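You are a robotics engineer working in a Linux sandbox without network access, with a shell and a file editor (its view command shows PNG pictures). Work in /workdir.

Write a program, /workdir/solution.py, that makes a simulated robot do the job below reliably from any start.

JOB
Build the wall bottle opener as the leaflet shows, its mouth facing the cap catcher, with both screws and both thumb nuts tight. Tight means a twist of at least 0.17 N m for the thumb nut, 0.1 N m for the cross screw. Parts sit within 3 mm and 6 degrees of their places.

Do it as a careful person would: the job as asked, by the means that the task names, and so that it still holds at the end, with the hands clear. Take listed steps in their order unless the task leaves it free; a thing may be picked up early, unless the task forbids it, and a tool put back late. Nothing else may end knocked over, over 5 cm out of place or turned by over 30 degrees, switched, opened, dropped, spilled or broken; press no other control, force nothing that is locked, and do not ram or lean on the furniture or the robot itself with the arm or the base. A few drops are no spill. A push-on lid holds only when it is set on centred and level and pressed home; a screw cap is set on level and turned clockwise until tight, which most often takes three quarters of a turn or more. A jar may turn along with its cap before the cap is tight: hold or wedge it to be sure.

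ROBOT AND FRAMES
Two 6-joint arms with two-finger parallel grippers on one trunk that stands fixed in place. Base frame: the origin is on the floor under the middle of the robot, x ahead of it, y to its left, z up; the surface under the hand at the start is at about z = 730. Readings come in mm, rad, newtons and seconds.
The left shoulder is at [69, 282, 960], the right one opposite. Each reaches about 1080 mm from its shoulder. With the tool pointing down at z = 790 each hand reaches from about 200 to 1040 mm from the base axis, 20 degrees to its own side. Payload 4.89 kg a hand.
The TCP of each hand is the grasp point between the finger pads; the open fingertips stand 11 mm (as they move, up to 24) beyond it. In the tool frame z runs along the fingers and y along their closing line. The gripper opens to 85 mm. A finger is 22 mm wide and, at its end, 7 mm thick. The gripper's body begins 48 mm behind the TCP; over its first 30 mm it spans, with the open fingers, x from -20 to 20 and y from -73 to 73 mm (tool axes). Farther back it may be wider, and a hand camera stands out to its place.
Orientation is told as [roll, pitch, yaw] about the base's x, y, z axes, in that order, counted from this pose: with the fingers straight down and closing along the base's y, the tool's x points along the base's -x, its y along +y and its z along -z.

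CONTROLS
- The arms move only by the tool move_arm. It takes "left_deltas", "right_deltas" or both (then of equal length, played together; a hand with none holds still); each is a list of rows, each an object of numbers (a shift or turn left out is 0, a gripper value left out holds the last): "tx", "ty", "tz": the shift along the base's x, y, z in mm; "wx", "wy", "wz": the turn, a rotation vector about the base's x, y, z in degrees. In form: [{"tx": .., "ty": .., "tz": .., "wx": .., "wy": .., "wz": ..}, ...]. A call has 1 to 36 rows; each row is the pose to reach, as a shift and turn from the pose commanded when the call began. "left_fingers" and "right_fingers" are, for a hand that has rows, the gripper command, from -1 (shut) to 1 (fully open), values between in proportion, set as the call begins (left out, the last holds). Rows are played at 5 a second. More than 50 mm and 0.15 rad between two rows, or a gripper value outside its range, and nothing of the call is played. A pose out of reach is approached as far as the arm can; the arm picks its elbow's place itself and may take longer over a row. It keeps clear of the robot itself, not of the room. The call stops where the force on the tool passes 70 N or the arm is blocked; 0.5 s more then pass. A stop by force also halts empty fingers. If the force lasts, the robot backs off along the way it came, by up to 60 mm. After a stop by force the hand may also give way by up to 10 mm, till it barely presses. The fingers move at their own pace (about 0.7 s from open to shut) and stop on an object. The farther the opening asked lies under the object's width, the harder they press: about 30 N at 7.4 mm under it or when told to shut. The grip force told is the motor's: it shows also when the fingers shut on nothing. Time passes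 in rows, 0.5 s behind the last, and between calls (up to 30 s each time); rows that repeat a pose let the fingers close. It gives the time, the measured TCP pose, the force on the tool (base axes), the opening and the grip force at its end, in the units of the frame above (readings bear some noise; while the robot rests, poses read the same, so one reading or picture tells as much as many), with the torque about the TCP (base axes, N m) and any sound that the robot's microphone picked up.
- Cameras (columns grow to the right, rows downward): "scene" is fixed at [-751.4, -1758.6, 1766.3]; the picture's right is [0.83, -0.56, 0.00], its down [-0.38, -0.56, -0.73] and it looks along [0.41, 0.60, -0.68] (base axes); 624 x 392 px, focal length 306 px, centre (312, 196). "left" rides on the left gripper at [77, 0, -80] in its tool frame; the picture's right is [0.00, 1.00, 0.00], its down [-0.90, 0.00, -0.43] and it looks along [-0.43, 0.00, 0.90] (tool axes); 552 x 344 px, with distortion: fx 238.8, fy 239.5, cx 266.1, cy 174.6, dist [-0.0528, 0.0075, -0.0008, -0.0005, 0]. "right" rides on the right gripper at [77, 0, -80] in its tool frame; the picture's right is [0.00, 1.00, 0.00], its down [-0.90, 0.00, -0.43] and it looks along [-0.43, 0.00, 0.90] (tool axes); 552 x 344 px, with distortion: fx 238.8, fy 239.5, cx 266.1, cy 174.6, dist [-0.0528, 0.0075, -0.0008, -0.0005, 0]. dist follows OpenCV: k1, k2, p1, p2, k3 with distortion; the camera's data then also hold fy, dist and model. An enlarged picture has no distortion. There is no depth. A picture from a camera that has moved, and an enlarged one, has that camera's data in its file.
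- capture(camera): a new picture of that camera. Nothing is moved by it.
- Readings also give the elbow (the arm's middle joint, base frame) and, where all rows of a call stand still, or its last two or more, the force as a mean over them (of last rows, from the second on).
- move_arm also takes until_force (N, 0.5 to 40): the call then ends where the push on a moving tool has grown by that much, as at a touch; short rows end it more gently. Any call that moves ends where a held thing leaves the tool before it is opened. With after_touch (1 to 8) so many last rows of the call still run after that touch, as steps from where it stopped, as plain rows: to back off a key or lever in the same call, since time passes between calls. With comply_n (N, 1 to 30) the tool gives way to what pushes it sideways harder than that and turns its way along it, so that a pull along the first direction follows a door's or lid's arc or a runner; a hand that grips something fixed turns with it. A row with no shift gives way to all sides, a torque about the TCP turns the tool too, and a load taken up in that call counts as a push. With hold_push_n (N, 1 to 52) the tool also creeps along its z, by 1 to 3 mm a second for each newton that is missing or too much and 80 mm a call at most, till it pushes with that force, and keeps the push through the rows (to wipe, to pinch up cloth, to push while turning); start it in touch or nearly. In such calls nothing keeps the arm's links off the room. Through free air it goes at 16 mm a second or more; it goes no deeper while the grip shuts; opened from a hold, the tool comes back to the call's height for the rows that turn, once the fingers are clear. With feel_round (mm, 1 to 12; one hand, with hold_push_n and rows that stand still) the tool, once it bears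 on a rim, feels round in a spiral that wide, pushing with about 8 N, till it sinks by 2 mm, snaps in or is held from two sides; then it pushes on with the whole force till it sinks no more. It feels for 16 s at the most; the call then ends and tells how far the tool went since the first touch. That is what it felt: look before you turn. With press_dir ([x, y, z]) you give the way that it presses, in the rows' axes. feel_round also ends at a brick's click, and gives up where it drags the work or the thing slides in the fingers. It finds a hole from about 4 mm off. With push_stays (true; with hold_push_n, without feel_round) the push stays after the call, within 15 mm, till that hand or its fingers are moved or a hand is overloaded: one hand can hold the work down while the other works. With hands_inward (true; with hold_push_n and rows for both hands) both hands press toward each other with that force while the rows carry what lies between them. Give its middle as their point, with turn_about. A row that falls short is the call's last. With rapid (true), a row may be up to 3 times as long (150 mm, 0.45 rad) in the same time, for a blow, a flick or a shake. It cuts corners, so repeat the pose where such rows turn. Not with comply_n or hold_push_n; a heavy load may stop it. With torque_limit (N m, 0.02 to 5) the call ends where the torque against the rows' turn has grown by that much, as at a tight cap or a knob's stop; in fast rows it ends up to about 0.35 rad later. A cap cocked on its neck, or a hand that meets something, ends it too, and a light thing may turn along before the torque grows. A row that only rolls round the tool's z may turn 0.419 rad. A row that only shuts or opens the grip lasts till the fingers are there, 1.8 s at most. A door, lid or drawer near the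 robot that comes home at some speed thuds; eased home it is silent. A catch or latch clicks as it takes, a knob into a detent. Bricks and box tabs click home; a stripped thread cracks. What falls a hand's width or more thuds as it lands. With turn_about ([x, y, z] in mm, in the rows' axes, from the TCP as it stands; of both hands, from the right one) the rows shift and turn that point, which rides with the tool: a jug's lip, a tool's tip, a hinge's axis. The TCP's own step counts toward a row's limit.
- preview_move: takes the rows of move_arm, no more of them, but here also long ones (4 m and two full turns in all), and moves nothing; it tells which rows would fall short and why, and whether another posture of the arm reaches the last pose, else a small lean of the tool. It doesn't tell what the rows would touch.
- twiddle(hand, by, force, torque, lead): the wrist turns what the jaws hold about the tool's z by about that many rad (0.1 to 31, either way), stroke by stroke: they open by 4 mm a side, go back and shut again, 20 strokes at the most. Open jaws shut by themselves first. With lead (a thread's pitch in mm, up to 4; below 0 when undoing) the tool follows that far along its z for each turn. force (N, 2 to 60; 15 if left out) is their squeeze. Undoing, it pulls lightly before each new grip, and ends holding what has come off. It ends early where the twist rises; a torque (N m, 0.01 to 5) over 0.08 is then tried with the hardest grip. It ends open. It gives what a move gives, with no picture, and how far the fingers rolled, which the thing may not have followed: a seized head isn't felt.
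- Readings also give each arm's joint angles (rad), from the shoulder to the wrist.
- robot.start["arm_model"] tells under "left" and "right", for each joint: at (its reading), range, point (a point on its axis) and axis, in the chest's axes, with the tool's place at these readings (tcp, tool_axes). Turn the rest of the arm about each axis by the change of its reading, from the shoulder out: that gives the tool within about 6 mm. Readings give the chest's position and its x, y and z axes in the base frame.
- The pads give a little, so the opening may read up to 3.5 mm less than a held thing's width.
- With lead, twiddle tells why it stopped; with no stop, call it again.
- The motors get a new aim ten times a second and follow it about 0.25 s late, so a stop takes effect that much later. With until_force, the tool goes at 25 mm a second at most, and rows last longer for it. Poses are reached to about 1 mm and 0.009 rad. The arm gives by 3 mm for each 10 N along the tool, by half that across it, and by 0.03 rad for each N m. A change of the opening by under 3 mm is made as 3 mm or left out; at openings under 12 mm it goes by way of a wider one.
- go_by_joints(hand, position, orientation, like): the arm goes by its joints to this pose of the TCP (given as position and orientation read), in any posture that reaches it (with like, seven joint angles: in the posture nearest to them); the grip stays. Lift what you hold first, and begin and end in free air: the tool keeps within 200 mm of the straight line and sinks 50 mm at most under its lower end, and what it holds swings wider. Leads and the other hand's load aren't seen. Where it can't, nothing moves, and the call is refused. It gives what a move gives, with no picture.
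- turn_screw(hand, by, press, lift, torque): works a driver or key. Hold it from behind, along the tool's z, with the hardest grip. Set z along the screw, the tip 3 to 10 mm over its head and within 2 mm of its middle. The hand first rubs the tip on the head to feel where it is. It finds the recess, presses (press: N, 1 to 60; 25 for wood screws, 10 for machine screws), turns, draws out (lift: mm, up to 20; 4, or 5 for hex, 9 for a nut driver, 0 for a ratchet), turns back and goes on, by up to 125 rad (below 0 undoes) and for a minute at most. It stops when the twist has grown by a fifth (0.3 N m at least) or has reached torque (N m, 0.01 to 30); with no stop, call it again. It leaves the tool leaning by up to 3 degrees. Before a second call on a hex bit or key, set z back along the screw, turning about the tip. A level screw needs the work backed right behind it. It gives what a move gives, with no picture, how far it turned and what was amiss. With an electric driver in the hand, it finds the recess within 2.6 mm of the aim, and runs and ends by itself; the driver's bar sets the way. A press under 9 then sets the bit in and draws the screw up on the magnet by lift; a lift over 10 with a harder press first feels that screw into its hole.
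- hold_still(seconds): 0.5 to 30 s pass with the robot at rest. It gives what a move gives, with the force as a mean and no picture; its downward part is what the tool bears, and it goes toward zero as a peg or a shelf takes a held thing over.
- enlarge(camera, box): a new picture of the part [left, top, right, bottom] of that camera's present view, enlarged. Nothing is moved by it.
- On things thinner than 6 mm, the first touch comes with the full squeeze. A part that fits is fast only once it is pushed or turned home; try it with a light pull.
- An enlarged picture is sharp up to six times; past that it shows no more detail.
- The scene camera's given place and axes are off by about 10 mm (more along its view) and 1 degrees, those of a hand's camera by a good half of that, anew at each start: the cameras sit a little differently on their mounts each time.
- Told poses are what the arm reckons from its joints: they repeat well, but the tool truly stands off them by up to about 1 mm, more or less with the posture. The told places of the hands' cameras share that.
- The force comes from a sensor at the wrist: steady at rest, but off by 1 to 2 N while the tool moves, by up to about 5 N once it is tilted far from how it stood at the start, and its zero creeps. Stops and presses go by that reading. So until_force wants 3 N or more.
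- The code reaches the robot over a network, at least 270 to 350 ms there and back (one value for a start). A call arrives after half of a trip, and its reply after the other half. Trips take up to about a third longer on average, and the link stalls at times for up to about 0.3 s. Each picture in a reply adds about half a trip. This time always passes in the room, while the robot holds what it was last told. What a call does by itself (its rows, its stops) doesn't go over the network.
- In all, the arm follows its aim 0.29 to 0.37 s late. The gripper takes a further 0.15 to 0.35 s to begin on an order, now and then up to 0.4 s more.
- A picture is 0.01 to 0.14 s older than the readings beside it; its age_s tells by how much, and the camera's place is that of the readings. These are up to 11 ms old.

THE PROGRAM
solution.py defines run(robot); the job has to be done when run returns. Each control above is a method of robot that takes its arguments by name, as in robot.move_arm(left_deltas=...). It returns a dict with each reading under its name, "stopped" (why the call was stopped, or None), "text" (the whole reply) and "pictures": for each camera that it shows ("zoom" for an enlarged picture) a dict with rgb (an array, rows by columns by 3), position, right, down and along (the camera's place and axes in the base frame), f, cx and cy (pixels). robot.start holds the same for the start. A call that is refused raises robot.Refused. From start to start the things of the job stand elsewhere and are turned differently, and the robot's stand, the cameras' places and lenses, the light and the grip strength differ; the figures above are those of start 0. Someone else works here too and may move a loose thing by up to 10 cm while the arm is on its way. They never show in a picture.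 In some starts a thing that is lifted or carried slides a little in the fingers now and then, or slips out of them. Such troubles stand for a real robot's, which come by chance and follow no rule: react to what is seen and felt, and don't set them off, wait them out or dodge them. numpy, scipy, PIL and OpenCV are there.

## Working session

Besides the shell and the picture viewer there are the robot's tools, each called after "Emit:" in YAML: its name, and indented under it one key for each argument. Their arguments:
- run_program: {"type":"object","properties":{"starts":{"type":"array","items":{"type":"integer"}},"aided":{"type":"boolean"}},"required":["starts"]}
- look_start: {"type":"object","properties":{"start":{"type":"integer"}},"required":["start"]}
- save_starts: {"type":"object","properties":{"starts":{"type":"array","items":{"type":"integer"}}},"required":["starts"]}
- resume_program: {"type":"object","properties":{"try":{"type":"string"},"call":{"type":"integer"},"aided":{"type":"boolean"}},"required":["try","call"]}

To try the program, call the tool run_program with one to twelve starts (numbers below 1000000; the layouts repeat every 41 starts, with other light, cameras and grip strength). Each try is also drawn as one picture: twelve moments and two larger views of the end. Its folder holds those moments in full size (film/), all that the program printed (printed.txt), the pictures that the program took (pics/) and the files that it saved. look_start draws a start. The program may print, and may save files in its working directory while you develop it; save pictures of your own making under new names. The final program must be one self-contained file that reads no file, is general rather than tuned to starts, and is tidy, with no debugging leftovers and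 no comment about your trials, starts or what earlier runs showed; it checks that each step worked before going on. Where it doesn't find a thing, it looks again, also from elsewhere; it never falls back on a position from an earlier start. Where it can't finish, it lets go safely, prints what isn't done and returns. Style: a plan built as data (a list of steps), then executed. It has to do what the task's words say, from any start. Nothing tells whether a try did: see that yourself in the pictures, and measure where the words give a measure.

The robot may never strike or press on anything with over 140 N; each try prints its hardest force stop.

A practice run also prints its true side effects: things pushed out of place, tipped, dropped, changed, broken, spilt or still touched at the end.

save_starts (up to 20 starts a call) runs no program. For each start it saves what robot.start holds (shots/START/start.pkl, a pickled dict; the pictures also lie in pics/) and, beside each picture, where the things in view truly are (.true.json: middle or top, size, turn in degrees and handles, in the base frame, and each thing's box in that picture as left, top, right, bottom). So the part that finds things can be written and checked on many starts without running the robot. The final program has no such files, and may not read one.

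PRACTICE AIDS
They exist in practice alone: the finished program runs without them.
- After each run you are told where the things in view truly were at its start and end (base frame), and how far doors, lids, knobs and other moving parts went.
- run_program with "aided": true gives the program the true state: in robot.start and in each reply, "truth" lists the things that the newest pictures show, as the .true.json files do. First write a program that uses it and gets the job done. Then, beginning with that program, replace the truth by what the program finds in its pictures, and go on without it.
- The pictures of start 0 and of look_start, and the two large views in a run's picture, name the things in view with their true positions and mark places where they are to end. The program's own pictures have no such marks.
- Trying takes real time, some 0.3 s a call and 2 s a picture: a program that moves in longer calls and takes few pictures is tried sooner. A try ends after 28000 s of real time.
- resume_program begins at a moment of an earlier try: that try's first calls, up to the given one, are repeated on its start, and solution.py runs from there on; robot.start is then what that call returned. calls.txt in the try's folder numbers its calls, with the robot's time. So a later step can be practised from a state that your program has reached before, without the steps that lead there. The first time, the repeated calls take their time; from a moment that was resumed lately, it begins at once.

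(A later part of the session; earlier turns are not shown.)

```bash
cd /workdir && cat src/c_view.py src/f_find.py | grep -v '# DEV$'
```

```text
# ---------------------------------------------------------------------------------------------------------------------
# Pictures, and fitting known shapes to them
# ---------------------------------------------------------------------------------------------------------------------


def block(x, y, z):
    """A box as its low and its high corner, from its three ranges."""
    return np.array([sorted(x), sorted(y), sorted(z)], float).T


def corners_of(box):
    return np.array(list(itertools.product(*box.T)))


def hidden(points, eye, boxes):
    """Which points lie behind or in one of the boxes, seen from the eye."""
    out = np.zeros(len(points), bool)
    ray = points - eye
    ray = np.where(np.abs(ray) < 1e-9, 1e-9, ray)
    for low, high in boxes:
        a, b = (low - eye) / ray, (high - eye) / ray
        enter, leave = np.minimum(a, b).max(1), np.maximum(a, b).min(1)
        out |= (enter < leave) & (enter < 1) & (leave > 0)
    return out


def sample(image, uv, border=cv2.BORDER_CONSTANT):
    return cv2.remap(image, uv.astype(np.float32), None, cv2.INTER_LINEAR, borderMode=border)


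def finger_boxes(opening, margin=0.0):
    """The fingers and their links, in the tool frame."""
    tip, m = fingertip(opening), margin
    boxes = [block((-20 - m, 20 + m), (-45 - m, 45 + m), (-80, -48 + m))]
    for s in (-1, 1):
        inner = opening / 2 - m
        boxes += [block((-11 - m, 11 + m), (s * inner, s * (opening / 2 + 7.5 + m)), (tip - 38, tip + m)),
                  block((-8 - m, 8 + m), (s * inner, s * (opening / 2 + 14 + m)), (tip - 38, tip - 6 + m)),
                  block((-14 - m, 14 + m), (s * inner, s * (opening / 2 + 27 + m)), (-70, tip - 39 + m)),
                  block((-20 - m, 20 + m), (s * 0.3 * inner, s * (62 + 0.12 * opening + m)), (-80, tip - 56 + m))]
    return boxes


# Colours are logarithms: red over green, green over blue and brightness, counted from the table's colour. Each material
# has a mean, a spread and the correlations between the three.
MATERIALS = {
    "table": ((0, 0, -0.04), (0.014, 0.017, 0.12), (0.5, -0.3, -0.3)),
    "paper": ((-0.01, -0.03, 0.2), (0.017, 0.018, 0.08), (0.5, -0.1, -0.1)),
    "black": ((0.01, -0.03, -0.83), (0.016, 0.018, 0.14), (0.3, 0, 0)),
    "green": ((-0.38, 0.29, -0.43), (0.045, 0.052, 0.15), (-0.8, 0.5, -0.5)),
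    "oak": ((0.23, 0.27, -0.24), (0.03, 0.051, 0.13), (0.5, -0.6, -0.2)),
    "maple": ((0.12, 0.19, -0.11), (0.044, 0.056, 0.29), (0.9, -0.8, -0.8)),
    "walnut": ((0.12, 0.11, -0.63), (0.024, 0.033, 0.23), (0.7, -0.2, -0.1)),
    "redwood": ((0.46, 0.04, -0.73), (0.054, 0.031, 0.14), (0.7, -0.3, -0.3)),
    "red": ((0.9, 0.02, -0.67), (0.144, 0.05, 0.29), (0.8, -0.8, -0.8)),
    "brass": ((0.2, 0.88, -0.52), (0.042, 0.097, 0.27), (0.7, -0.8, -0.6)),
}


def likelihood(colours, material):
    mean, spread, (ab, al, bl) = MATERIALS[material]
    whiten = np.linalg.cholesky(np.linalg.inv(np.outer(spread, spread) * [[1, ab, al], [ab, 1, bl], [al, bl, 1]])).T
    z = cv2.transform(colours, np.column_stack([whiten, -whiten @ mean]))
    return np.float32(np.linalg.det(whiten)) * cv2.pow(1 + cv2.transform(z * z, np.full((1, 3), 0.25)), -3.5)


class View:
    """An undistorted picture from a hand's camera, with the camera's place and what stands in front of it."""

    def __init__(self, picture, hand):
        self.hand, self.rgb = hand, picture["rgb"].astype(np.float32)
        self.f, self.middle = picture["f"], vec(picture["cx"], picture["cy"])
        axes = Rotation.from_matrix(np.column_stack([picture["right"], picture["down"], picture["along"]])).as_matrix()
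        self.reading = pose(hand.pose[:3, 3] + hand.offset, axes @ CAMERA_MOUNT[:3, :3].T)
        self.finger_boxes, self.screens = finger_boxes(hand.opening, 1.0), []
        self.tone = cv2.GaussianBlur(self.rgb + 25, (0, 0), 0.8)
        self.mount()

    def mount(self):
        """Places the camera by what is known of its hand."""
        self.tool = shifted(self.reading, -self.hand.offset)
        self.frame = self.tool @ CAMERA_MOUNT @ self.hand.lens_error

    @cached_property
    def colours(self):
        logs = np.log(cv2.GaussianBlur(self.rgb, (0, 0), 0.7) + 8)
        return cv2.transform(logs, np.array([[1, -1, 0], [0, 1, -1], [1 / 3] * 3]))

    @cached_property
    def likelihoods(self):
        return sum(likelihood(self.colours - self.hand.table_colour, material) for material in MATERIALS)

    def share(self, material, covered):
        """How likely each pixel is to show a material. Steel has no colour of its own: where known things cover the
        table it is what is grey, and elsewhere what is grey, stands out from its surroundings and glitters."""
        colours = self.colours - self.hand.table_colour
        if material != "steel":
            return likelihood(colours, material) / self.likelihoods
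        size, tint = colours.shape[1::-1], np.hypot(colours[..., 0] + 0.015, colours[..., 1] + 0.035)
        scale = self.scale(self.at_height(vec(*size) / 2, TABLE))
        grey = np.exp(-(tint / 0.13) ** 4)
        levels = np.clip(np.where(grey[..., None] > 0.5, colours, (0, 0, -0.2)) * 80 + 128, 0, 255).astype(np.uint8)
        small = cv2.resize(levels, None, None, 0.5 / scale, 0.5 / scale, cv2.INTER_AREA)
        surroundings = (cv2.resize(cv2.medianBlur(small, 13), size).astype(np.float32) - 128) / 80
        contrast = np.minimum(np.linalg.norm((colours - surroundings) * np.float32([10, 10, 3]), axis=-1), 1.5) * grey
        dy, dx = np.array(np.gradient(colours[..., 2])) * scale * cv2.erode(grey, np.ones((3, 3)))
        xx, xy, yy = (cv2.GaussianBlur(product, (0, 0), 3 * scale) for product in (dx * dx, dx * dy, dy * dy))
        glitter = np.clip((xx + yy - np.hypot(xx - yy, 2 * xy)) / 0.05 ** 2, 0, 1)
        if scale > 3:
            light = cv2.GaussianBlur(colours[..., 2], (0, 0), 0.6)
            grain = cv2.GaussianBlur((light - cv2.GaussianBlur(light, (0, 0), 0.45 * scale)) ** 2, (0, 0), 0.45 * scale)
            contrast = grey * grain ** 2 / (grain ** 2 + max(0.02 ** 2, 6 * np.median(grain)) ** 2)
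        on_things = np.exp(-(tint / np.maximum(0.55 * cv2.GaussianBlur(tint, (0, 0), 8 * scale), 0.05)) ** 4)
        return np.minimum(cv2.GaussianBlur(np.maximum(contrast * glitter, covered * on_things), (0, 0), 0.6 * scale), 1)

    def outline(self, screens, margin=0.0):
        """The pixels that show boxes, each given with its pose."""
        mask = np.zeros(self.rgb.shape[:2], np.uint8)
        for T, box in screens:
            corners = apply(T, corners_of(box + [[-margin], [margin]]))
            if self.scale(corners).max() > 0:
                pixels = np.clip(self.project(corners), -9999, 9999).round().astype(np.int32)
                cv2.fillConvexPoly(mask, cv2.convexHull(pixels), 1)
        return mask > 0

    @property
    def eye(self):
        return self.frame[:3, 3]

    def project(self, points):
        p = apply(inv(self.frame), points)
        return self.f * p[..., :2] / np.maximum(p[..., 2:], 1) + self.middle - 0.5

    def rays(self, pixels):
        xy = (np.asarray(pixels, float) + 0.5 - self.middle) / self.f
        return np.concatenate([xy, np.ones_like(xy[..., :1])], -1) @ self.frame[:3, :3].T

    def at_height(self, pixels, z):
        ray = self.rays(pixels)
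        return self.eye + ray * (z - self.eye[2]) / ray[..., 2:]

    def scale(self, point):
        """Pixels for each mm at a point."""
        return self.f / apply(inv(self.frame), point)[..., 2]

    def sees(self, points, border=3):
        uv = self.project(points)
        seen = np.all((uv > border) & (uv < vec(*self.rgb.shape[1::-1]) - 1 - border), axis=1)
        for T, boxes in [(self.tool, self.finger_boxes)] + self.screens:
            seen &= ~hidden(apply(inv(T), points), apply(inv(T), self.eye), boxes)
        return seen

    def steps(self, uv, normal, reach):
        """How strongly the colour changes along each normal, for offsets within the reach."""
        offsets = np.arange(-np.ceil(reach) - 1, np.ceil(reach) + 1.1, 0.5)
        line = uv[:, None] + normal[:, None] * offsets[None, :, None]
        tangent = normal[:, None, ::-1] * vec(1, -1)
        tones = sum(sample(self.tone, line + k * tangent, cv2.BORDER_REPLICATE) for k in (-1.5, 0, 1.5)) / 3
        change = (tones[:, 2:] - tones[:, :-2]) / ndimage.uniform_filter1d(tones, 25, axis=1, mode="nearest")[:, 1:-1]
        grey = change.mean(2, keepdims=True)
        return offsets[1:-1], np.sqrt(grey[..., 0] ** 2 + 6 * ((change - grey) ** 2).mean(2))


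class Shape:
    """The edges of a rigid thing, in its own frame, and the boxes that hide them."""

    def __init__(self, bevel=0.0):
        self.bevel = bevel
        self.rows = np.zeros((0, 4, 3))
        self.boxes = []

    def line(self, a, b, face_a=Z, face_b=Z, spacing=2.5, inset=1.0):
        a, b = vec(*a), vec(*b)
        length = np.linalg.norm(b - a)
        at = np.linspace(inset, length - inset, max(2, int(length / spacing)))
        self.rows = np.r_[self.rows, [[a + s * unit(b - a), unit(b - a), face_a, face_b] for s in at]]

    def ring(self, centre, radius, count=20, face=Z):
        spokes = [along(a) for a in np.arange(count) * 360 / count]
        self.rows = np.r_[self.rows, [[centre + radius * s, np.cross(Z, s), face, face] for s in spokes]]

    def rim(self, x, y, z):
        corners = [(x[0], y[0], z), (x[1], y[0], z), (x[1], y[1], z), (x[0], y[1], z)]
        for a, b in zip(corners, corners[1:] + corners[:1]):
            self.line(a, b)

    def solid(self, x, y, z, foot=True):
        """The twelve edges of a box, or the eight above its foot."""
        box = block(x, y, z)
        self.boxes.append(box + [[0.2], [-0.2]])
        for axis, i, j in itertools.product(range(3), (0, 1), (0, 1)):
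            u, v = (axis + 1) % 3, (axis + 2) % 3
            a, b = box.copy()
            a[u] = b[u] = box[i, u]
            a[v] = b[v] = box[j, v]
            if foot or b[2] > box[0, 2]:
                self.line(a, b, np.eye(3)[u] * (2 * i - 1), np.eye(3)[v] * (2 * j - 1))

    def edges(self, eye):
        """The points and directions of the edges that show from an eye."""
        points, tangents, face_a, face_b = self.rows.transpose(1, 0, 2)
        a, b = dot(unit(eye - points), face_a), dot(unit(eye - points), face_b)
        shows = (np.maximum(a, b) > 0.05) & ~hidden(points, eye, self.boxes)
        share = np.where(np.minimum(a, b) > 0, 0.5, (a > b) == (a + b > 0))[:, None]
        cut = self.bevel * (dot(face_a, face_b) < 0.5)[:, None] * (share * face_a + (1 - share) * face_b)
        return (points - cut)[shows], tangents[shows]


class Round:
    """The edges of a turned thing, from its outline: (radius, height) from the foot up. Rings are further circles, as
    (radius, height, the way their face looks)."""

    def __init__(self, outline, rings=(), spacing=1.0):
        self.outline, self.spacing = np.array(outline, float), spacing
        slope = unit(np.diff(self.outline, axis=0))
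        self.normals = slope[:, ::-1] * vec(1, -1)
        circles = [(*self.outline[i + 1], self.normals[i], self.normals[i + 1])
                   for i in range(len(slope) - 1) if slope[i] @ slope[i + 1] < 0.85]
        circles += [(r, z, vec(*face), vec(*face)) for r, z, face in rings]
        self.rows = np.array([[r * s + z * Z, np.cross(Z, s), a[0] * s + a[1] * Z, b[0] * s + b[1] * Z]
                              for r, z, a, b in circles
                              for s in map(along, np.linspace(0, 360, max(10, int(6 * r / spacing)), endpoint=False))])

    def edges(self, eye):
        points, tangents, face_a, face_b = self.rows.transpose(1, 0, 2)
        sight = unit(eye - points)
        shows = np.maximum(dot(sight, face_a), dot(sight, face_b)) > 0.05
        points, tangents = [points[shows]], [tangents[shows]]
        for a, b, (out, up) in zip(self.outline, self.outline[1:], self.normals):
            length = np.linalg.norm(b - a)
            cosine = (a[0] * out - (eye[2] - a[1]) * up) / max(out * np.hypot(*eye[:2]), 1e-9)
            if abs(cosine) < 1 and length > 1.5 * self.spacing:
                for sign in (-1, 1):
                    spoke = along(heading_of(eye) + sign * np.degrees(np.arccos(cosine)))
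                    ends = np.array([r * spoke + z * Z for r, z in (a, b)])
                    count = int(length / self.spacing * 1.5)
                    points.append(ends[0] + np.outer((np.arange(count) + 0.5) / count, ends[1] - ends[0]))
                    tangents.append(np.tile(unit(ends[1] - ends[0]), (count, 1)))
        points, tangents = np.concatenate(points), np.concatenate(tangents)
        path = points[:, None] + unit(eye - points)[:, None] * (self.spacing * np.arange(1, 25))[:, None]
        radius = np.interp(path[..., 2], *self.outline.T[::-1], left=0, right=0)
        shows = ~np.any(np.hypot(path[..., 0], path[..., 1]) < radius - 0.3, axis=1)
        return points[shows], tangents[shows]


class Assembly:
    """The edges of things that are fitted together, as far as they do not hide each other. Members are pairs of a kind
    and its place."""

    def __init__(self, members):
        self.members = members

    def edges(self, eye):
        shown = []
        for kind, place in self.members:
            points, tangents = kind.shape.edges(apply(inv(place), eye))
            points, tangents = apply(place, points), tangents @ place[:3, :3].T
            covered = np.zeros(len(points), bool)
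            for other, back in ((other, inv(T)) for other, T in self.members if T is not place):
                covered |= hidden(apply(back, points), apply(back, eye), [box for _, box in other.bulk])
            shown.append((points[~covered], tangents[~covered]))
        return map(np.concatenate, zip(*shown))


def nudge(T, delta):
    return T @ pose(delta[:3], turn(delta[3:]))


def match_edges(view, shape, T, reach):
    """Finds the picture's edge across each edge point of the shape, within so many mm."""
    points, tangents = shape.edges(apply(inv(T), view.eye))
    seen = view.sees(apply(T, points))
    points, tangents = points[seen], tangents[seen]
    if len(points) == 0:
        return points, np.zeros((0, 2)), np.zeros(0), np.zeros(0)
    uv = view.project(apply(T, points))
    normal = unit(view.project(apply(T, points + 0.2 * tangents)) - uv)[:, ::-1] * vec(1, -1)
    reach = max(reach * view.scale(apply(T, points.mean(0))), 2.0)
    offsets, step = view.steps(uv, normal, reach)
    peaks = (step[:, 1:-1] >= step[:, :-2]) & (step[:, 1:-1] > step[:, 2:])
    worth = np.sqrt(step[:, 1:-1]) * peaks * np.exp(-(offsets[1:-1] / reach) ** 2)
    best, row = worth.argmax(1) + 1, np.arange(len(uv))
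    before, peak, after = step[row, best - 1], step[row, best], step[row, best + 1]
    offset = offsets[best] + 0.25 * (after - before) / np.maximum(2 * peak - before - after, 1e-6)
    weight = np.clip((peak - 0.012) / 0.05, 0, 1) * peaks[row, best - 1]
    return points, normal, (uv * normal).sum(1) + offset * (weight > 0), weight


@dataclass
class Fit:
    pose: np.ndarray
    support: float
    count: int


def fit(views, shape, start, slack, reaches, about, lens_slack=(0,) * 6):
    """Moves a shape till its edges lie on the pictures' edges. Slack is the likely error of the start along and about
    the axes of a frame; with lens_slack the camera's place on its hand is found too."""
    inner = inv(about) @ start
    sigma = vec(*slack, *lens_slack)
    free = np.flatnonzero(sigma)
    frames = [view.frame for view in views]
    delta = np.zeros(12)

    def placed(d):
        return nudge(about, d[:6]) @ inner

    def misses(d, matches):
        out, T = [], placed(d)
        for view, frame, (points, normal, target, _) in zip(views, frames, matches):
            view.frame = nudge(frame, d[6:]) if any(lens_slack) else frame
            out.append((view.project(apply(T, points)) * normal).sum(1) - target)
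        return np.concatenate(out)

    for reach in reaches:
        matches = [match_edges(view, shape, placed(delta), reach) for view in views]
        weight = np.concatenate([m[3] for m in matches])
        if len(weight) < 8:
            return Fit(start, 0.0, 0)
        pixel = np.concatenate([np.full(len(m[3]), view.scale(start[:3, 3])) for view, m in zip(views, matches)])
        slope = np.column_stack([misses(delta + 0.01 * np.eye(12)[i], matches) for i in free])
        miss = misses(delta, matches)
        slope = (slope - miss[:, None]) / 0.01
        change = np.zeros(len(free))
        for width in (1.0, 0.6, 0.4, 0.3, 0.3):
            trust = weight / (1 + ((miss + slope @ change) / np.maximum(width * reach * pixel, 0.5)) ** 2) ** 2
            trust /= np.maximum(pixel / 3, 1) ** 2
            normal_matrix = slope.T @ (slope * trust[:, None]) + np.diag(sigma[free] ** -2.0)
            change = -np.linalg.solve(normal_matrix, slope.T @ (trust * miss) + delta[free] / sigma[free] ** 2)
        delta[free] += change
        miss = misses(delta, matches)
    agrees = np.abs(miss) < np.maximum(0.5 * reaches[-1] * pixel, 0.9)
    return Fit(placed(delta), float(np.mean(agrees * np.minimum(2 * weight, 1))), len(miss))


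# ---------------------------------------------------------------------------------------------------------------------
# Finding things by their colours and outlines
# ---------------------------------------------------------------------------------------------------------------------

ALIKE = {"oak": {"maple"}, "steel": {"black"}}
DICE = np.random.default_rng(0)


@dataclass
class Guess:
    """A pose, the net area in the right colour that it covers, what share of its outline that is, which of the kind's
    rests it is, if any, and the pictures that show it."""
    pose: np.ndarray
    area: float
    fill: float
    rest: int
    views: list


class Search:
    """What some pictures say for and against a kind of thing, apart from the things that are known to be there. The
    colours of the parts that are fitted on it count as its own."""

    def __init__(self, kind, views, known, fitted=()):
        self.kind, self.views = kind, views
        borne = {coat.material for part in fitted for coat in part.kind.coats} - {"steel"}
        materials = {coat.material for coat in kind.coats} | borne
        materials = materials.union(*[ALIKE.get(material, ()) for material in materials])
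        alike = [thing for thing in known if thing.kind is LEAFLET
                 or materials & ({"walnut"} if thing.kind is RACK else {coat.material for coat in thing.kind.coats})]
        self.maps = {}
        for view in views:
            blind = view.outline([box for thing in alike for box in thing.boxes], 5 if kind is SCREW else 2)
            blind |= view.outline([(view.tool, box) for box in view.finger_boxes], 1)
            seen = (~blind).astype(np.float32)
            boxes = [box for thing in known for box in thing.boxes]
            doubt, covered = np.where(view.outline(boxes), np.float32(-0.25), np.float32(-1)), view.outline(boxes, -2)
            shares = [sum(view.share(name, covered) for name in {coat.material} | borne) for coat in kind.coats]
            self.maps[view] = [np.dstack([np.maximum(2 * share - 1, doubt) * seen, seen]) for share in shares]

    def patches(self, relief, low, high):
        """Parts of a stretch of the table that show the kind's colour, each as points on what lies there."""
        step = np.clip(self.kind.radius / 8, 1.5, 5)
        x, y = np.mgrid[low[0]:high[0]:step, low[1]:high[1]:step]
        floor = np.dstack([x, y, relief.at(np.dstack([x, y]))])
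        height = np.median(apply(self.kind.lying(turn(self.kind.rests[0]), 0, 0, 0), self.kind.coats[0].points)[:, 2])
        total = np.zeros(x.shape + (2,))
        for view in self.views:
            total += sample(self.maps[view][0], view.project(floor + Z * height))
        shows = (total[..., 0] > -0.2 * total[..., 1]) & (total[..., 1] > 0.5)
        labels, _ = ndimage.label(ndimage.binary_opening(shows, np.ones((2, 2))))
        sizes = np.bincount(labels.ravel())[1:]
        least = 0.02 * np.linalg.norm(self.kind.coats[0].areas, axis=1).sum() / step ** 2
        return [floor[labels == i + 1] for i in np.argsort(-sizes)[:12] if sizes[i] > least]

    def likeness(self, poses, views):
        """For each pose, the area of the right colour less that of a wrong one, and the area that is seen."""
        total = np.zeros((len(poses), 2))
        for i, coat in enumerate(self.kind.coats):
            points, areas = carried(poses, coat.points), coat.areas @ np.swapaxes(poses[:, :3, :3], 1, 2)
            for view in views:
                facing = np.maximum(dot(unit(view.eye - points), areas), 0)
                total += (facing[..., None] * sample(self.maps[view][i], view.project(points))).sum(1)
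        return total.T / len(views)

    def cover(self, T, views):
        """The same for one pose, as that area and its share of what is seen. A loose part is gone over pixel by
        pixel."""
        if not self.kind.grips:
            area, seen = self.likeness(T[None], views)[:, 0]
            return area, area / max(seen, 1)
        total, foot = np.zeros(2), np.r_[apply(T, self.kind.middle)[:2], TABLE]
        for view in views:
            inside = view.outline([(T @ frame, box) for frame, box in self.kind.bulk])
            total += np.max([layer[inside] for layer in self.maps[view]], axis=0).sum(0) / view.scale(foot) ** 2
        return total[0] / len(views), total[0] / max(total[1], 1)

    def climb(self, poses, views, spread):
        """Moves each pose by ever smaller random steps, along and across its heading, to where it covers the most of
        its colour."""
        for shrink in 0.86 ** np.arange(19):
            steps = DICE.normal(size=(len(poses), 16, 6)) * spread * shrink * (DICE.random((len(poses), 16, 6)) < 0.6)
            steps[..., :3] = steps[..., :3] @ turn([-Z * yaw_of(T) for T in poses])
            steps[:, 0] = 0
            trials = np.repeat(poses[:, None], 16, 1)
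            middles = trials[..., :3, :3] @ self.kind.middle + trials[..., :3, 3]
            trials[..., :3, :3] = turn(steps[..., 3:].reshape(-1, 3)).reshape(-1, 16, 3, 3) @ trials[..., :3, :3]
            trials[..., :3, 3] = middles + steps[..., :3] - trials[..., :3, :3] @ self.kind.middle
            scores = self.likeness(trials.reshape(-1, 4, 4), views)[0].reshape(-1, 16)
            poses = trials[np.arange(len(poses)), scores.argmax(1)]
        return poses

    def seeds(self, patch, rest, views):
        """The best few of many poses in one rest that are strewn over a patch, each turned another way."""
        kind = self.kind
        yaws = [0] if kind.spins(rest) else (-3, 0, 3) if kind is LEAFLET else range(0, 360, 15)
        poses = np.array([kind.lying(turn(Z * yaw) @ turn(rest), 0, 0, 0) for yaw in yaws])[np.arange(480) % len(yaws)]
        poses[:, :2, 3] = -poses[:, :2, :3] @ kind.coats[0].points.mean(0)
        poses[:, :3, 3] += patch[DICE.integers(len(patch), size=len(poses))]
        poses, chosen = poses[np.argsort(-self.likeness(poses, views)[0])], []
        while len(poses) and len(chosen) < 3:
            chosen.append(poses[0])
            for twin in kind.twins[:1] if kind.turned else kind.twins:
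                poses = poses[dot(poses[:, :3, :3], (chosen[-1] @ twin)[:3, :3]).sum(1) < 2.5]
        return chosen

    def guesses(self, relief, low, high, loose):
        """For each patch in a stretch of the table, the poses that would explain it; the best come first. A loose thing
        may also lean on others."""
        found, radius = [], self.kind.radius
        spread = vec(radius / 5, radius / 5, 0, 0, 0, 2 if self.kind is LEAFLET else 10)
        for patch in self.patches(relief, low, high):
            probes, centre = patch[None, ::len(patch) // 50 + 1] + Z * 5, patch.mean(0)
            shown = {view: sample(self.maps[view][0], view.project(probes))[0, :, 1].mean() for view in self.views}
            views = [view for view in shown if shown[view] > 0.1]
            views = sorted(views, key=lambda view: -shown[view] ** 2 * view.scale(centre))[:4]
            if views:
                rests, poses = zip(*[(i, T) for i, rest in enumerate(self.kind.rests + self.kind.perches)
                                     for T in self.seeds(patch, rest, views)])
                poses = self.climb(np.array(poses), views, spread)
                guesses = [Guess(T, *self.cover(T, views), rest, views) for rest, T in zip(rests, poses)]
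                if loose:
                    poses = np.array([guess.pose for guess in sorted(guesses, key=lambda guess: -guess.area)[:6]])
                    poses = self.climb(poses, views, spread + vec(0, 0, radius / 8, 12, 12, 0))
                    guesses += [Guess(T, *self.cover(T, views), None, views) for T in poses]
                found.append(sorted(guesses, key=lambda guess: -guess.area))
        return sorted(found, key=lambda guesses: -guesses[0].area)
```

```bash
cd /workdir && cat src/d_parts.py src/e_plan.py | grep -v '# DEV$'
```

```text
# ---------------------------------------------------------------------------------------------------------------------
# The parts. Each has its origin in the middle of its foot as it stands when fitted.
# ---------------------------------------------------------------------------------------------------------------------

BOARD_TOP, POCKET_FLOOR, GROOVE_FLOOR, NOTCH_FLOOR, SLAT_TOP, STUD_TOP = 20.0, 17.0, 14.0, 64.0, 76.0, 82.0
POCKET_X, SCREW_Y, SIDE_X, SIDE_Y, BOTTOM_X, STUDS_X = -75.0, 31.0, 92.0, 52.0, 130.0, (66.0, 118.0)
FLANGE, HOOD_Y = 4.0, 21.0
HOOD = [(-23, 4), (-16.5, 22), (-5.5, 28.5), (8, 32), (22, 30), (22, 4)]


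def both(half):
    return -half, half


def board_shape():
    shape = Shape()
    shape.solid(both(150), both(65), (0, BOARD_TOP), foot=False)
    shape.rim((POCKET_X - 26.6, POCKET_X + 26.6), both(40.6), BOARD_TOP)
    for s in (-1, 1):
        shape.line((39.6, 57.4 * s, BOARD_TOP), (144.4, 57.4 * s, BOARD_TOP))
        shape.line((39.6, 46.6 * s, BOARD_TOP), (124, 46.6 * s, BOARD_TOP))
        shape.line((39.6, 46.6 * s, BOARD_TOP), (39.6, 57.4 * s, BOARD_TOP))
        shape.line((BOTTOM_X + 5.4 * s, -46, BOARD_TOP), (BOTTOM_X + 5.4 * s, 46, BOARD_TOP))
        shape.ring(vec(POCKET_X, SCREW_Y * s, POCKET_FLOOR), 2.5, 12)
    for radius in (4.5, 8):
        shape.ring(vec(-131, 0, BOARD_TOP), radius)
    return shape


def opener_shape():
    shape = Shape()
    shape.solid(both(26), both(40), (0, FLANGE))
    shape.boxes += [block((-16, 21.5), both(HOOD_Y - 0.3), (3, 21)), block((-5, 21.5), both(HOOD_Y - 0.3), (3, 28))]
    faces = [unit(vec(a[1] - b[1], 0, b[0] - a[0])) for a, b in zip(HOOD, HOOD[1:])]
    for s in (-1, 1):
        shape.ring(vec(0, SCREW_Y * s, FLANGE), 3.4, 14)
        for a, b, face in zip(HOOD, HOOD[1:], faces):
            shape.line((a[0], HOOD_Y * s, a[1]), (b[0], HOOD_Y * s, b[1]), Y * s, face, inset=0.5)
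        shape.line((-23, HOOD_Y * s, FLANGE), (22, HOOD_Y * s, FLANGE), Y * s, Y * s)
        shape.line((22, 17 * s, FLANGE), (22, 17 * s, 21.5), X, X)
    shape.line((22, -HOOD_Y, 30), (22, HOOD_Y, 30), X, Z)
    shape.line((22, -17, 21.5), (22, 17, 21.5), X, X)
    return shape


def side_shape():
    shape = Shape(bevel=0.6)
    shape.boxes.append(block(both(4.8), both(51.8), (0.2, 49.8)))
    outline = [(-52, 0), (-52, 56), (-43.5, 56), (-43.5, 50), (-8.5, 50), (-8.5, 56), (8.5, 56), (8.5, 50), (43.5, 50),
               (43.5, 56), (52, 56), (52, 0), (-52, 0)]
    faces = [unit(vec(0, a[1] - b[1], b[0] - a[0])) for a, b in zip(outline, outline[1:])]
    for a, b, face, next_face in zip(outline, outline[1:], faces, faces[1:] + faces[:1]):
        shape.line((-5, *b), (5, *b), face, next_face, spacing=1.5)
        for s in (-1, 1):
            shape.line((5 * s, *a), (5 * s, *b), X * s, face)
    return shape


def plain_shape(x, y, z, hole=None):
    shape = Shape(bevel=0.6)
    shape.solid(both(x / 2), both(y / 2), (0, z))
    if hole:
        shape.ring(Z * z, hole / 2)
        shape.ring(Z * 0, hole / 2, face=-Z)
    return shape


def leaflet_shape():
    shape = Shape()
    shape.line((0, -210, 0), (0, 210, 0), spacing=4)
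    for y in both(210):
        shape.line((0, y, 0), apply(LEAFLET_LEAN, (0, y, 120)), spacing=4)
    return shape


LEAFLET_LEAN = pose(R=turn(Y * 20))
SCREW_SHAPE = Round([(0, 0), (2.1, 0), (2.8, 1.4), (2.8, 10.7), (5.45, 10.7), (5.45, 13.7), (3.8, 15.2), (0, 15.2)],
                    spacing=0.5)
NUT_SHAPE = Round([(0, 0), (6.5, 0), (6.5, 5), (12.3, 5), (12.3, 14.5), (11.5, 15), (0, 15)],
                  [(3.3, 15, (0, 1)), (3.3, 0, (0, -1))])
DRIVER_SHAPE = Round([(0, 0), (0.8, 0), (2.8, 2.6), (2.9, 98), (8, 98), (12.4, 103), (12.5, 123), (15.6, 140),
                      (16.3, 190), (14.5, 198), (10, 202), (4, 204), (0, 204)],
                     [(2.9, 15, (1, 0)), (12.5, 123, (1, 0)), (16.3, 187, (1, 0))], spacing=1.5)
SHAFT_SHAPE = Round([(0, 0), (0.8, 0), (2.8, 2.6), (2.9, 65)], [(2.9, 15, (1, 0))])


@dataclass(eq=False)
class Grip:
    """The tool's pose in a thing's frame, the width that it pinches, and whether the thing can be fitted in this
    grip."""
    tool: np.ndarray
    width: float
    cost: float
    final: bool


def pinches(point, closing, approach, width, leans=(0,), spots=((0, 8),), cost=0.0, final=True):
    """Grips on a point, leaned about the closing line. A spot is where the point lies on the pads: how far toward
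    their leading edge, and how far behind their tip."""
    grips = []
    for lean, (across, depth), flip in itertools.product(leans, spots, (1, -1)):
        z = turn(closing * lean) @ approach
        R = np.column_stack([np.cross(flip * closing, z), flip * closing, z])
        spot = vec(-across * flip * (np.sign(lean) or 1), 0, fingertip(width) - depth)
        grips.append(Grip(pose(vec(*point) - R @ spot, R), width, cost + abs(across) / 20, final))
    return grips


def all_round(size, closing, approach, cost):
    """Grips across a board of this size from every side, none so deep that the board would meet the palm."""
    grips = []
    for angle in np.arange(0, 360, 22.5):
        way = turn(closing * angle) @ approach
        point = Z * size[2] / 2 - way * max(np.abs(way) @ size / 2 - 25, 0)
        grips += pinches(point, closing, way, closing @ size, spots=[(0, 8)], cost=cost, final=False)
    return grips


def by_the_edges(size, closing, face, offsets, cost):
    """Grips across a board that lies on either face, on the lower corners of the pads."""
    return [grip for way in (face, -face) for offset in offsets
            for grip in pinches(Z * size[2] / 2 + Y * offset + way * (face @ size / 2 - 3.5), closing, -way,
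                                closing @ size, LEANS, [(6, 3.5)], cost + abs(offset) / 50, final=False)]


def half_turns(middle, *axes):
    return [np.eye(4)] + [pose(middle) @ pose(R=turn(180 * axis)) @ pose(-middle) for axis in axes]


def disc(radius, z):
    """Boxes that together make up a disc."""
    return [(flat(0, 0, 0, yaw), block(both(radius), both(0.42 * radius), z)) for yaw in (0, 45, 90, 135)]


def skin(box, spacing):
    """Points all over a box."""
    axes = [np.linspace(a, b, int(np.ceil((b - a) / spacing)) + 1) for a, b in box.T]
    points = np.array(list(itertools.product(*axes)))
    return points[np.any((points == box[0]) | (points == box[1]), axis=1)]


def upright(*boxes):
    return [(np.eye(4), box) for box in boxes]


@dataclass
class Coat:
    """Patches of surface in one material: their middles, and their normals scaled by their areas."""
    material: str
    points: np.ndarray
    areas: np.ndarray


def box_coat(material, bulk, spacing):
    points, areas = [], []
    for (T, box), axis, end in itertools.product(bulk, range(3), (0, 1)):
        counts = np.where(np.arange(3) == axis, 1, np.maximum(np.round((box[1] - box[0]) / spacing), 2)).astype(int)
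        size = np.where(np.arange(3) == axis, 1, (box[1] - box[0]) / counts)
        patches = box[0] + (np.array(list(np.ndindex(*counts))) + 0.5) * size
        patches[:, axis] = box[end, axis]
        points.append(apply(T, patches))
        areas.append(np.tile(T[:3, axis] * (2 * end - 1) * size.prod(), (len(patches), 1)))
    points, areas = np.concatenate(points), np.concatenate(areas)
    outside = np.ones(len(points), bool)
    for T, box in bulk:
        probes = apply(inv(T), points + 0.1 * unit(areas))
        outside &= np.any((probes < box[0]) | (probes > box[1]), axis=1)
    return Coat(material, points[outside], areas[outside])


def round_coat(material, shape, spacing, *heights):
    points, areas = [], []
    for a, b, (out, up) in zip(shape.outline, shape.outline[1:], shape.normals):
        rings = int(np.ceil(np.linalg.norm(b - a) / spacing))
        for radius, z in a + np.outer((np.arange(rings) + 0.5) / rings, b - a):
            count = max(4, int(2 * np.pi * radius / spacing))
            for spoke in map(along, np.arange(count) * 360 / count):
                if not heights or any(low <= z <= high for low, high in heights):
                    points.append(radius * spoke + z * Z)
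                    areas.append((out * spoke + up * Z) * 2 * np.pi * radius / count * np.linalg.norm(b - a) / rings)
    return Coat(material, np.array(points), np.array(areas))


@dataclass(eq=False)
class Kind:
    """Bulk is a list of (pose, box). Coats are what it shows of which material; one material's name stands for all of
    its bulk. Twins are the poses in which it is the same. Rests are the tilts, as rotation vectors, in which it can
    lie, topples are tilts from which it drops into the first rest, and perches are tilts in which it stays only by
    chance."""
    name: str
    shape: object
    bulk: list
    coats: object = ()
    grips: list = field(default_factory=list)
    twins: list = field(default_factory=lambda: [np.eye(4)])
    rests: list = field(default_factory=lambda: [Z * 0])
    topples: list = field(default_factory=list)
    perches: list = field(default_factory=list)
    weight: float = 0.5

    def __post_init__(self):
        self.corners = np.concatenate([apply(T, corners_of(box)) for T, box in self.bulk])
        self.middle = (self.corners.min(0) + self.corners.max(0)) / 2
        self.radius = np.linalg.norm(self.corners - self.middle, axis=1).max()
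        self.turned = isinstance(self.shape, Round)
        self.unfit = np.array([0 if grip.final else np.inf for grip in self.grips])
        self.skin = np.concatenate([apply(T, skin(box, 9)) for T, box in self.bulk])
        if isinstance(self.coats, str):
            self.coats = [box_coat(self.coats, self.bulk, self.radius / 6)]

    def spins(self, tilt):
        """Whether it looks the same from every side when it lies at this tilt."""
        return self.turned and abs(turn(tilt)[2, 2]) > 0.99

    def lowest(self, R):
        """How far above its origin its lowest point is, with these axes."""
        if self.turned:
            return (self.shape.outline @ vec(-np.hypot(*R[2, :2]), R[2, 2])).min()
        return (self.corners @ R[2]).min()

    def lying(self, R, x, y, floor=TABLE):
        """Its pose with these axes, its middle over a point and its lowest point on the floor."""
        return pose((*(vec(x, y) - R[:2] @ self.middle), floor - self.lowest(R)), R)


SPINS = [flat(0, 0, 0, yaw) for yaw in range(0, 360, 15)]
LEANS = (0, -15, 15, -30, 30, -45, 45)
SCREW_SHANK, SCREW_HEAD, SCREW_LENGTH, SCREW_TILT = 10.7, 12.2, 15.2, 74.5
RACK_FLOOR, RACK_SLOTS = 8.0, (-48.0, 0.0, 48.0)
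SIDE_SIZE, BOTTOM_SIZE, SLAT_SIZE = vec(10, 104, 56), vec(10, 93, 49), vec(34, 122, 12)

BOARD = Kind("backboard", board_shape(), upright(
    block(both(150), both(65), (0, BOARD_TOP)), *[block((x - 3, x + 3), both(3), (0, STUD_TOP)) for x in STUDS_X]),
    [box_coat("oak", upright(block(both(150), both(65), (0, BOARD_TOP))), 18)])
OPENER = Kind("opener", opener_shape(),
              upright(block(both(26), both(40), (0, FLANGE)), block((-23, 22), both(HOOD_Y), (0, 22)),
                      block((-11, 22), both(HOOD_Y), (0, 32))), "red",
              pinches((4, 0, 20), Y, -Z, 2 * HOOD_Y, LEANS, [(0, 9)])
              + pinches((0, 0, 3), X, -Z, 52, LEANS[1:], [(8.5, 1)], cost=2, final=False)
              + pinches((0, 0, 2), X, -Z, 52, range(90, 271, 15), [(0, 8)], cost=2, final=False)
              + pinches((6, 0, 20), Y, -Z, 2 * HOOD_Y, (-60, -75, 60, 75), [(0, 6)], cost=1, final=False),
              rests=[Y * 0, X * 127, X * -127, Y * 180, Y * 98], topples=[X * 60, X * -60], weight=2.8)
SIDE = Kind("side panel", side_shape(),
            upright(block(both(5), both(52), (0, 50)),
                    *[block(both(5), y, (0, 56)) for y in ((-52, -43.5), both(8.5), (43.5, 52))]), "maple",
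            pinches((0, 0, 35), X, -Z, 10, LEANS[:3], [(0, 12)])
            + pinches((0, 0, 41), X, -Z, 10, LEANS, [(0, 11)], cost=0.4)
            + all_round(SIDE_SIZE, X, -Z, 1) + by_the_edges(SIDE_SIZE, Z, X, [0], 0)
            + by_the_edges(vec(10, 104, 50), Z, X, [-26, 26], 0.5),
            half_turns(Z * 28, Z), [Y * 0, Y * 90, X * 90])
BOTTOM = Kind("bottom panel", plain_shape(*BOTTOM_SIZE), upright(block(both(5), both(46.5), (0, 49))), "maple",
              [grip for y in (-28, 28) for grip in pinches((0, y, 35), X, -Z, 10, LEANS, [(0, 11)])]
              + all_round(BOTTOM_SIZE, X, -Z, 1) + by_the_edges(BOTTOM_SIZE, Z, X, [0, -25, 25], 0),
              half_turns(Z * 24.5, X, Y, Z), [Y * 0, Y * 90, X * 90])
SLAT = Kind("slat", plain_shape(*SLAT_SIZE, hole=7), upright(block(both(17), both(61), (0, 12))), "redwood",
            [grip for y in (0, -30, 30)
             for grip in pinches((0, y, 9), X, -Z, 34, spots=[(0, 5.5), (0, 3.5)], cost=abs(y) / 30)]
            + by_the_edges(SLAT_SIZE, X, Z, [0, -25, 25, -48, 48], 0.5) + all_round(SLAT_SIZE, Z, X, 1),
            half_turns(Z * 6, X, Y, Z), [Y * 0, Y * 90, X * 90])
SCREW = Kind("screw", SCREW_SHAPE, disc(3, (0, 11)) + disc(5.45, (SCREW_SHANK, SCREW_LENGTH)),
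             [round_coat("steel", SCREW_SHAPE, 2)],
             pinches((0, 0, SCREW_HEAD), Y, -Z, 10.9, (14,), [(-7.2, 2.8)])
             + pinches((0, 0, SCREW_HEAD), Y, -Z, 10.9, (SCREW_TILT,), [(0, 4.3)], final=False)
             + pinches((0, 0, SCREW_HEAD), Y, -Z, 10.9, (30, 45, 60), [(-7.5, 3)], final=False)
             + pinches((0, 0, SCREW_HEAD), Y, -Z, 10.9, (90, 105, 118), [(7.5, 3)], final=False)
             + pinches((0, 0, SCREW_HEAD + 0.6), Y, -Z, 10.9, (135, 150), [(9, 1.2)], cost=1, final=False)
             + pinches((0, 0, 2.8), Y, -Z, 5.6, (120, 135, 150, 180), [(6, 3)], cost=1, final=False)
             + pinches((0, 0, 7.8), turn(Y * -SCREW_TILT) @ X, turn(Y * -SCREW_TILT) @ -Z, 15.7, LEANS, [(7.5, 2)],
                       cost=4, final=False),
             SPINS, [Y * SCREW_TILT, Y * 180], topples=[Y * 110], perches=[Y * 0])
NUT = Kind("thumb nut", NUT_SHAPE, disc(6.5, (0, 5)) + disc(12.5, (5, 15)), [round_coat("brass", NUT_SHAPE, 4)],
           pinches((0, 0, 10), Y, -Z, 25, spots=[(0, 5)])
           + pinches((0, 0, 10), Y, -Z, 25, range(15, 181, 15), [(0, 4), (-7, 3), (7, 3)], cost=0.3, final=False)
           + pinches((0, 0, 7), Y, -Z, 25, range(105, 151, 15), [(-3, 2.5), (-7, 2.5)], cost=0.6, final=False)
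           + [grip for skew in (-22, -11, 11, 22) for lean in (60, 75, 90, 105) for way in [turn(Y * lean) @ -Z]
              for grip in pinches((0, 0, 10), turn(way * skew) @ Y, way, 26, spots=[(0, 4), (-7, 3), (7, 3)],
                                  cost=2 + abs(skew) / 11, final=False)],
           SPINS, [Y * 0, Y * 90, Y * 180, Y * 41])
DRIVER_COLLAR = pinches((0, 0, 113), Y, -Z, 27, (90, 75, 105), [(0, 6)])
DRIVER_BUTT = pinches((0, 0, 180), Y, -Z, 32.6, spots=[(0, 19)])
DRIVER = Kind("screwdriver", DRIVER_SHAPE, disc(3, (0, 98)) + disc(12.5, (98, 130)) + disc(16.3, (130, 204)),
              [round_coat("green", DRIVER_SHAPE, 8, (98, 123), (187, 204)),
               round_coat("black", DRIVER_SHAPE, 8, (0, 15), (123, 187)),
               round_coat("steel", DRIVER_SHAPE, 8, (15, 98))],
              DRIVER_COLLAR + pinches((0, 0, 113), Y, -Z, 27, (60, 120), [(0, 6)], final=False)
              + pinches((0, 0, 160), Y, -Z, 32.6, range(45, 136, 15), [(0, 8)], final=False),
              SPINS, [Y * 87.3], weight=1.2)
RACK = Kind("panel rack", plain_shape(131, 70, 26),
            upright(block(both(65.5), both(35), (0, RACK_FLOOR)),
                    *[block(x, both(35), (0, 26)) for x in ((-65.5, -53.5), (-42.5, -5.5), (5.5, 42.5), (53.5, 65.5))]),
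            [box_coat("maple", upright(*[block((x - 5, x + 5), both(50), (38, 59)) for x in RACK_SLOTS]), 12)])
SCREW_BLOCK = Kind("screw block", plain_shape(90, 40, 22), upright(block(both(45), both(20), (0, 22))), "walnut")
NUT_BOARD = Kind("nut board", plain_shape(110, 50, 18),
                 upright(block(both(55), both(25), (0, 18)), block(both(30), both(3), (0, 26))), "walnut")
LEAFLET = Kind("leaflet", leaflet_shape(),
               [(LEAFLET_LEAN, block((0, 6), both(212), (0, 295))),
                (pose(X * 196) @ inv(LEAFLET_LEAN), block((-6, 0), both(212), (0, 280)))],
               [box_coat("paper", [(LEAFLET_LEAN, block((0, 0.1), y, z)) for y, z in
                                   ((both(210), (0, 10)), ((-210, -200), (10, 80)), ((200, 210), (10, 80)))], 12),
                box_coat("table", upright(block((-16, -4), both(225), (0, 0.1))), 16)])


# ---------------------------------------------------------------------------------------------------------------------
# Room for the arm, and the choice of grips
# ---------------------------------------------------------------------------------------------------------------------

MAP_CORNER, MAP_SIZE = vec(300, -800), (1000, 1600)
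NEAREST_X = 480.0


@dataclass(eq=False)
class Thing:
    """Its place, in the board's frame, is set once it is fitted, and its home is where the robot first took it from. Of
    a lost thing the pose is only where it last was."""
    kind: Kind
    pose: np.ndarray
    place: np.ndarray = None
    home: np.ndarray = None
    lost: bool = False
    tight: bool = False

    @property
    def middle(self):
        return apply(self.pose, self.kind.middle)

    @property
    def boxes(self):
        return [(self.pose @ T, box) for T, box in self.kind.bulk]


FINGER = np.r_[skin(block(both(11), (0, 7), (-7, 0)), 5), skin(block(both(11), (0, 14), (-38, -7)), 6)]
KNUCKLE = np.r_[skin(block(both(14), (0, 26), (-52, -39)), 13), skin(block(both(20), (0, 30), (-72, -58)), 14)]
BODY = np.concatenate(
    [skin(box, 18) for box in (block(both(20), both(68), (-98, -66)), block((-57, -30), both(18), (-125, -83)),
                               block((60, 99), both(14), (-118, -83)))]
    + [[39 * along(a) + z * Z for a in range(0, 360, 24) for z in range(-205, -99, 21)]])
BALL = 48 * unit(np.array([p for p in itertools.product((-1, 0, 1), (-1, 0, 1), (-1, 0)) if any(p)], float))


def carried(poses, points):
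    return points @ np.swapaxes(poses[:, :3, :3], 1, 2) + poses[:, None, :3, 3]


class Relief:
    """The height of everything on the table, mm by mm."""

    def __init__(self, things):
        self.heights = np.full(MAP_SIZE, TABLE, np.float32)
        self.widened = {0: self.heights}
        for thing in things:
            for T, box in thing.boxes:
                self.add(T, box)

    def add(self, T, box):
        corners = apply(T, corners_of(box))[:, :2] - MAP_CORNER
        low, high = (np.clip(c, 0, MAP_SIZE).astype(int) for c in (corners.min(0), corners.max(0) + 2))
        x, y = np.mgrid[low[0]:high[0], low[1]:high[1]]
        feet = apply(inv(T), np.stack([x + MAP_CORNER[0], y + MAP_CORNER[1], 0 * x], -1))
        up = np.where(np.abs(T[2, :3]) < 1e-9, 1e-9, T[2, :3])
        a, b = (box[0] - feet) / up, (box[1] - feet) / up
        bottom, top = np.minimum(a, b).max(-1), np.maximum(a, b).min(-1)
        self.heights[x, y] = np.maximum(self.heights[x, y], np.where(top >= bottom, top, 0))

    def at(self, points, margin=0):
        """The greatest height within a margin of each point."""
        if margin not in self.widened:
            self.widened[margin] = cv2.dilate(
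                self.heights, cv2.getStructuringElement(cv2.MORPH_ELLIPSE, (2 * margin + 1,) * 2))
        cells = np.clip(np.round(points[..., :2] - MAP_CORNER), 0, np.subtract(MAP_SIZE, 1)).astype(int)
        return self.widened[margin][cells[..., 0], cells[..., 1]]

    def above(self, points, margin):
        return (points[..., 2] - self.at(points, margin)).min(-1)

    def room(self, hand, poses, width, opening, margin=1):
        """How far the hand could sink from each pose while its fingers are anywhere from a width to an opening."""
        def pair(points, span):
            points = points + vec(0, span / 2, fingertip(width))
            return np.r_[points, points * vec(1, -1, 1)]

        if len(poses) == 0:
            return np.zeros(0)
        spans = np.linspace(width, opening, 2 + int(opening - width) // 16)
        fingers = np.concatenate([pair(FINGER, span) for span in spans])
        middle, ahead, link = hand.wrist(poses)
        elbow_side = hand.sign * np.cross(Z, ahead)
        forearm_end = [middle - 105 * link + s * elbow_side for s in (0, 45, 90, 135)]
        joints = np.stack([middle, middle - 50 * link] + forearm_end, 1)
        return np.min([self.above(carried(poses, fingers), margin),
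                       self.above(carried(poses, np.r_[pair(KNUCKLE, opening), BODY]), 8) - 4,
                       self.above((joints[:, :, None] + BALL).reshape(len(poses), -1, 3), 20) - 15], axis=0)

    def shows(self, point, eye):
        path = point + np.outer(np.arange(4, 200, 2), unit(eye - point))
        return self.above(path, 0) > 0


def way_in(tool):
    """The way that the fingers come down on a thing: as steeply as they can without moving along their closing line."""
    closing = tool[..., :3, 1]
    return unit(closing * closing[..., 2:] - Z)


def failures(poses, shunned):
    """How many of the shunned tool poses are much the same as each of these."""
    return sum(np.abs((poses - tool)[..., :3, :] * (40, 40, 40, 1)).max((-1, -2)) < 8 for tool in shunned)


def holds(relief, hand, T, kind, grips, hardness=1.0, spare=0.0, shunned=()):
    """For each grip, the best tool pose for a thing at this pose, and its cost; that is infinite if none will do. Spare
    is the reach to be kept in hand; below zero it also lets the fingers graze. Shunned tool poses have failed
    before."""
    poses = T @ np.array(kind.twins)[:, None] @ np.array([grip.tool for grip in grips])
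    widths, skew = np.array([grip.width for grip in grips]), np.abs(poses[..., 2, 1])
    usable = (skew < (0.3 if kind.turned else 0.8)) & (poses[..., 2, 2] < -0.4)
    usable[usable] = hand.reaches(poses[usable], spare) & hand.reaches(shifted(poses[usable], Z * 70), spare)
    costs = np.full(usable.shape, np.inf)
    for width in set(widths[usable.any(0)]):
        chosen = usable & (widths == width)
        chosen[chosen] = relief.room(hand, poses[chosen], width, width + 6) > 0.3 + min(spare, 0)
        for back in (12, 30):
            askew = chosen & (skew > 0.3)
            chosen[askew] = relief.room(hand, shifted(poses[askew], -back * way_in(poses[askew])), width, width + 6) > 0
        tools = poses[chosen]
        lean = np.degrees(np.arccos(np.clip(-tools[:, 2, 2], -1, 1)))
        costs[chosen] = (hardness * (lean / 45) ** 2 + 10 * skew[chosen]
                         + 0.8 * (relief.room(hand, tools, width, width + 9, margin=3) < 0)
                         + 0.5 * ~hand.reaches(tools, 25) + 0.4 * (hand.roll(tools) / 170) ** 2)
    costs += 2 * failures(poses, shunned)
    best = costs.argmin(0), np.arange(len(grips))
    return costs[best] + [grip.cost / 2 for grip in grips], poses[best]


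def hold_costs(relief, hands, T, kind, **options):
    costs, poses = zip(*[holds(relief, hand, T, kind, kind.grips, **options) for hand in hands])
    return np.array(costs), np.array(poses)


@dataclass
class Leg:
    """One carry: by this hand in this grip, from a tool pose to a stop on the table or, with no stop, to its goal."""
    hand: Hand
    grip: Grip
    tool: np.ndarray
    stop: np.ndarray


def next_leg(relief, hands, thing, finish, stops, shunned=()):
    """The first carry of the cheapest way to get a thing into a grip for its job, or None. Finish is what the job costs
    with each hand in each grip. Stops are pairs of the pose in which it is let go and the pose in which it then
    lies."""
    kind, stop_cost = thing.kind, 2.5
    first, tools = hold_costs(relief, hands, thing.pose, kind, shunned=shunned)
    options = [(first + finish, None)]
    if np.isfinite(first.min()) and (first + finish).min() > first.min() + finish.min() + stop_cost:
        arrive = np.array([hold_costs(relief, hands, T, kind)[0] for T, _ in stops])
        leave = np.array([costs if T is then else hold_costs(relief, hands, then, kind)[0]
                          for costs, (T, then) in zip(arrive, stops)])
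        onward, between = (leave + finish).min((1, 2)), (leave[:, None] + arrive[None]).min((2, 3))
        for _ in range(2):
            onward = np.minimum(onward, (between + onward + stop_cost).min(1))
        options += [(first + costs + stop_cost + rest, T) for (T, _), costs, rest in zip(stops, arrive, onward)]
    costs, stop = min(options, key=lambda option: option[0].min())
    h, g = np.unravel_index(costs.argmin(), costs.shape)
    return Leg(hands[h], kind.grips[g], tools[h, g], stop) if np.isfinite(costs.min()) else None


def rake(relief, others, hand, thing, anchor, distance, toward=None):
    """A way to shift a point of a thing with shut fingers, toward a heading or else toward the hand: its cost, the
    tool's pose behind the thing and its shift. Others is the relief without the thing."""
    floor = others.at(thing.middle)
    outward, options = heading_of(anchor - hand.base), [(np.inf, None, None)]
    asides, ahead = ((0, -30, 30, -60, 60, -90, 90), outward + 180) if toward is None else ((0, -30, 30), toward)
    for aside, lean, yaw in itertools.product(asides, (0, 12, 24, 36, 45), (0, 90, -90)):
        way, R = along(ahead + aside), tool_axes(outward + wrap(ahead + aside - outward, 180) + yaw, lean, outward)
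        lowest = ((corners_of(block(both(11), both(7), (0, fingertip(0))))) @ R[2]).min()
        start = pose(np.r_[(anchor - fingertip(0) * R[:, 2])[:2], floor + 1.5 - lowest], R)
        behind = shifted(start[None], -np.outer(np.arange(6, thing.kind.radius + 40, 3), way))
        clear = relief.room(hand, behind, 0, 0, margin=3) > 0.5
        start = behind[clear.argmax()]
        path = shifted(start[None], np.outer(np.arange(0, distance + 12, 4), way))
        if (clear.any() and anchor[0] + way[0] * distance > NEAREST_X and hand.reaches(path).all()
                and hand.reaches(shifted(start, Z * 70)) and others.room(hand, path, 0, 0).min() > 0.5):
            options.append(((lean / 30) ** 2 + (aside / 45) ** 2 + (yaw == 0) / 3, start, way * (distance + 5)))
    return min(options, key=lambda option: option[0])
```

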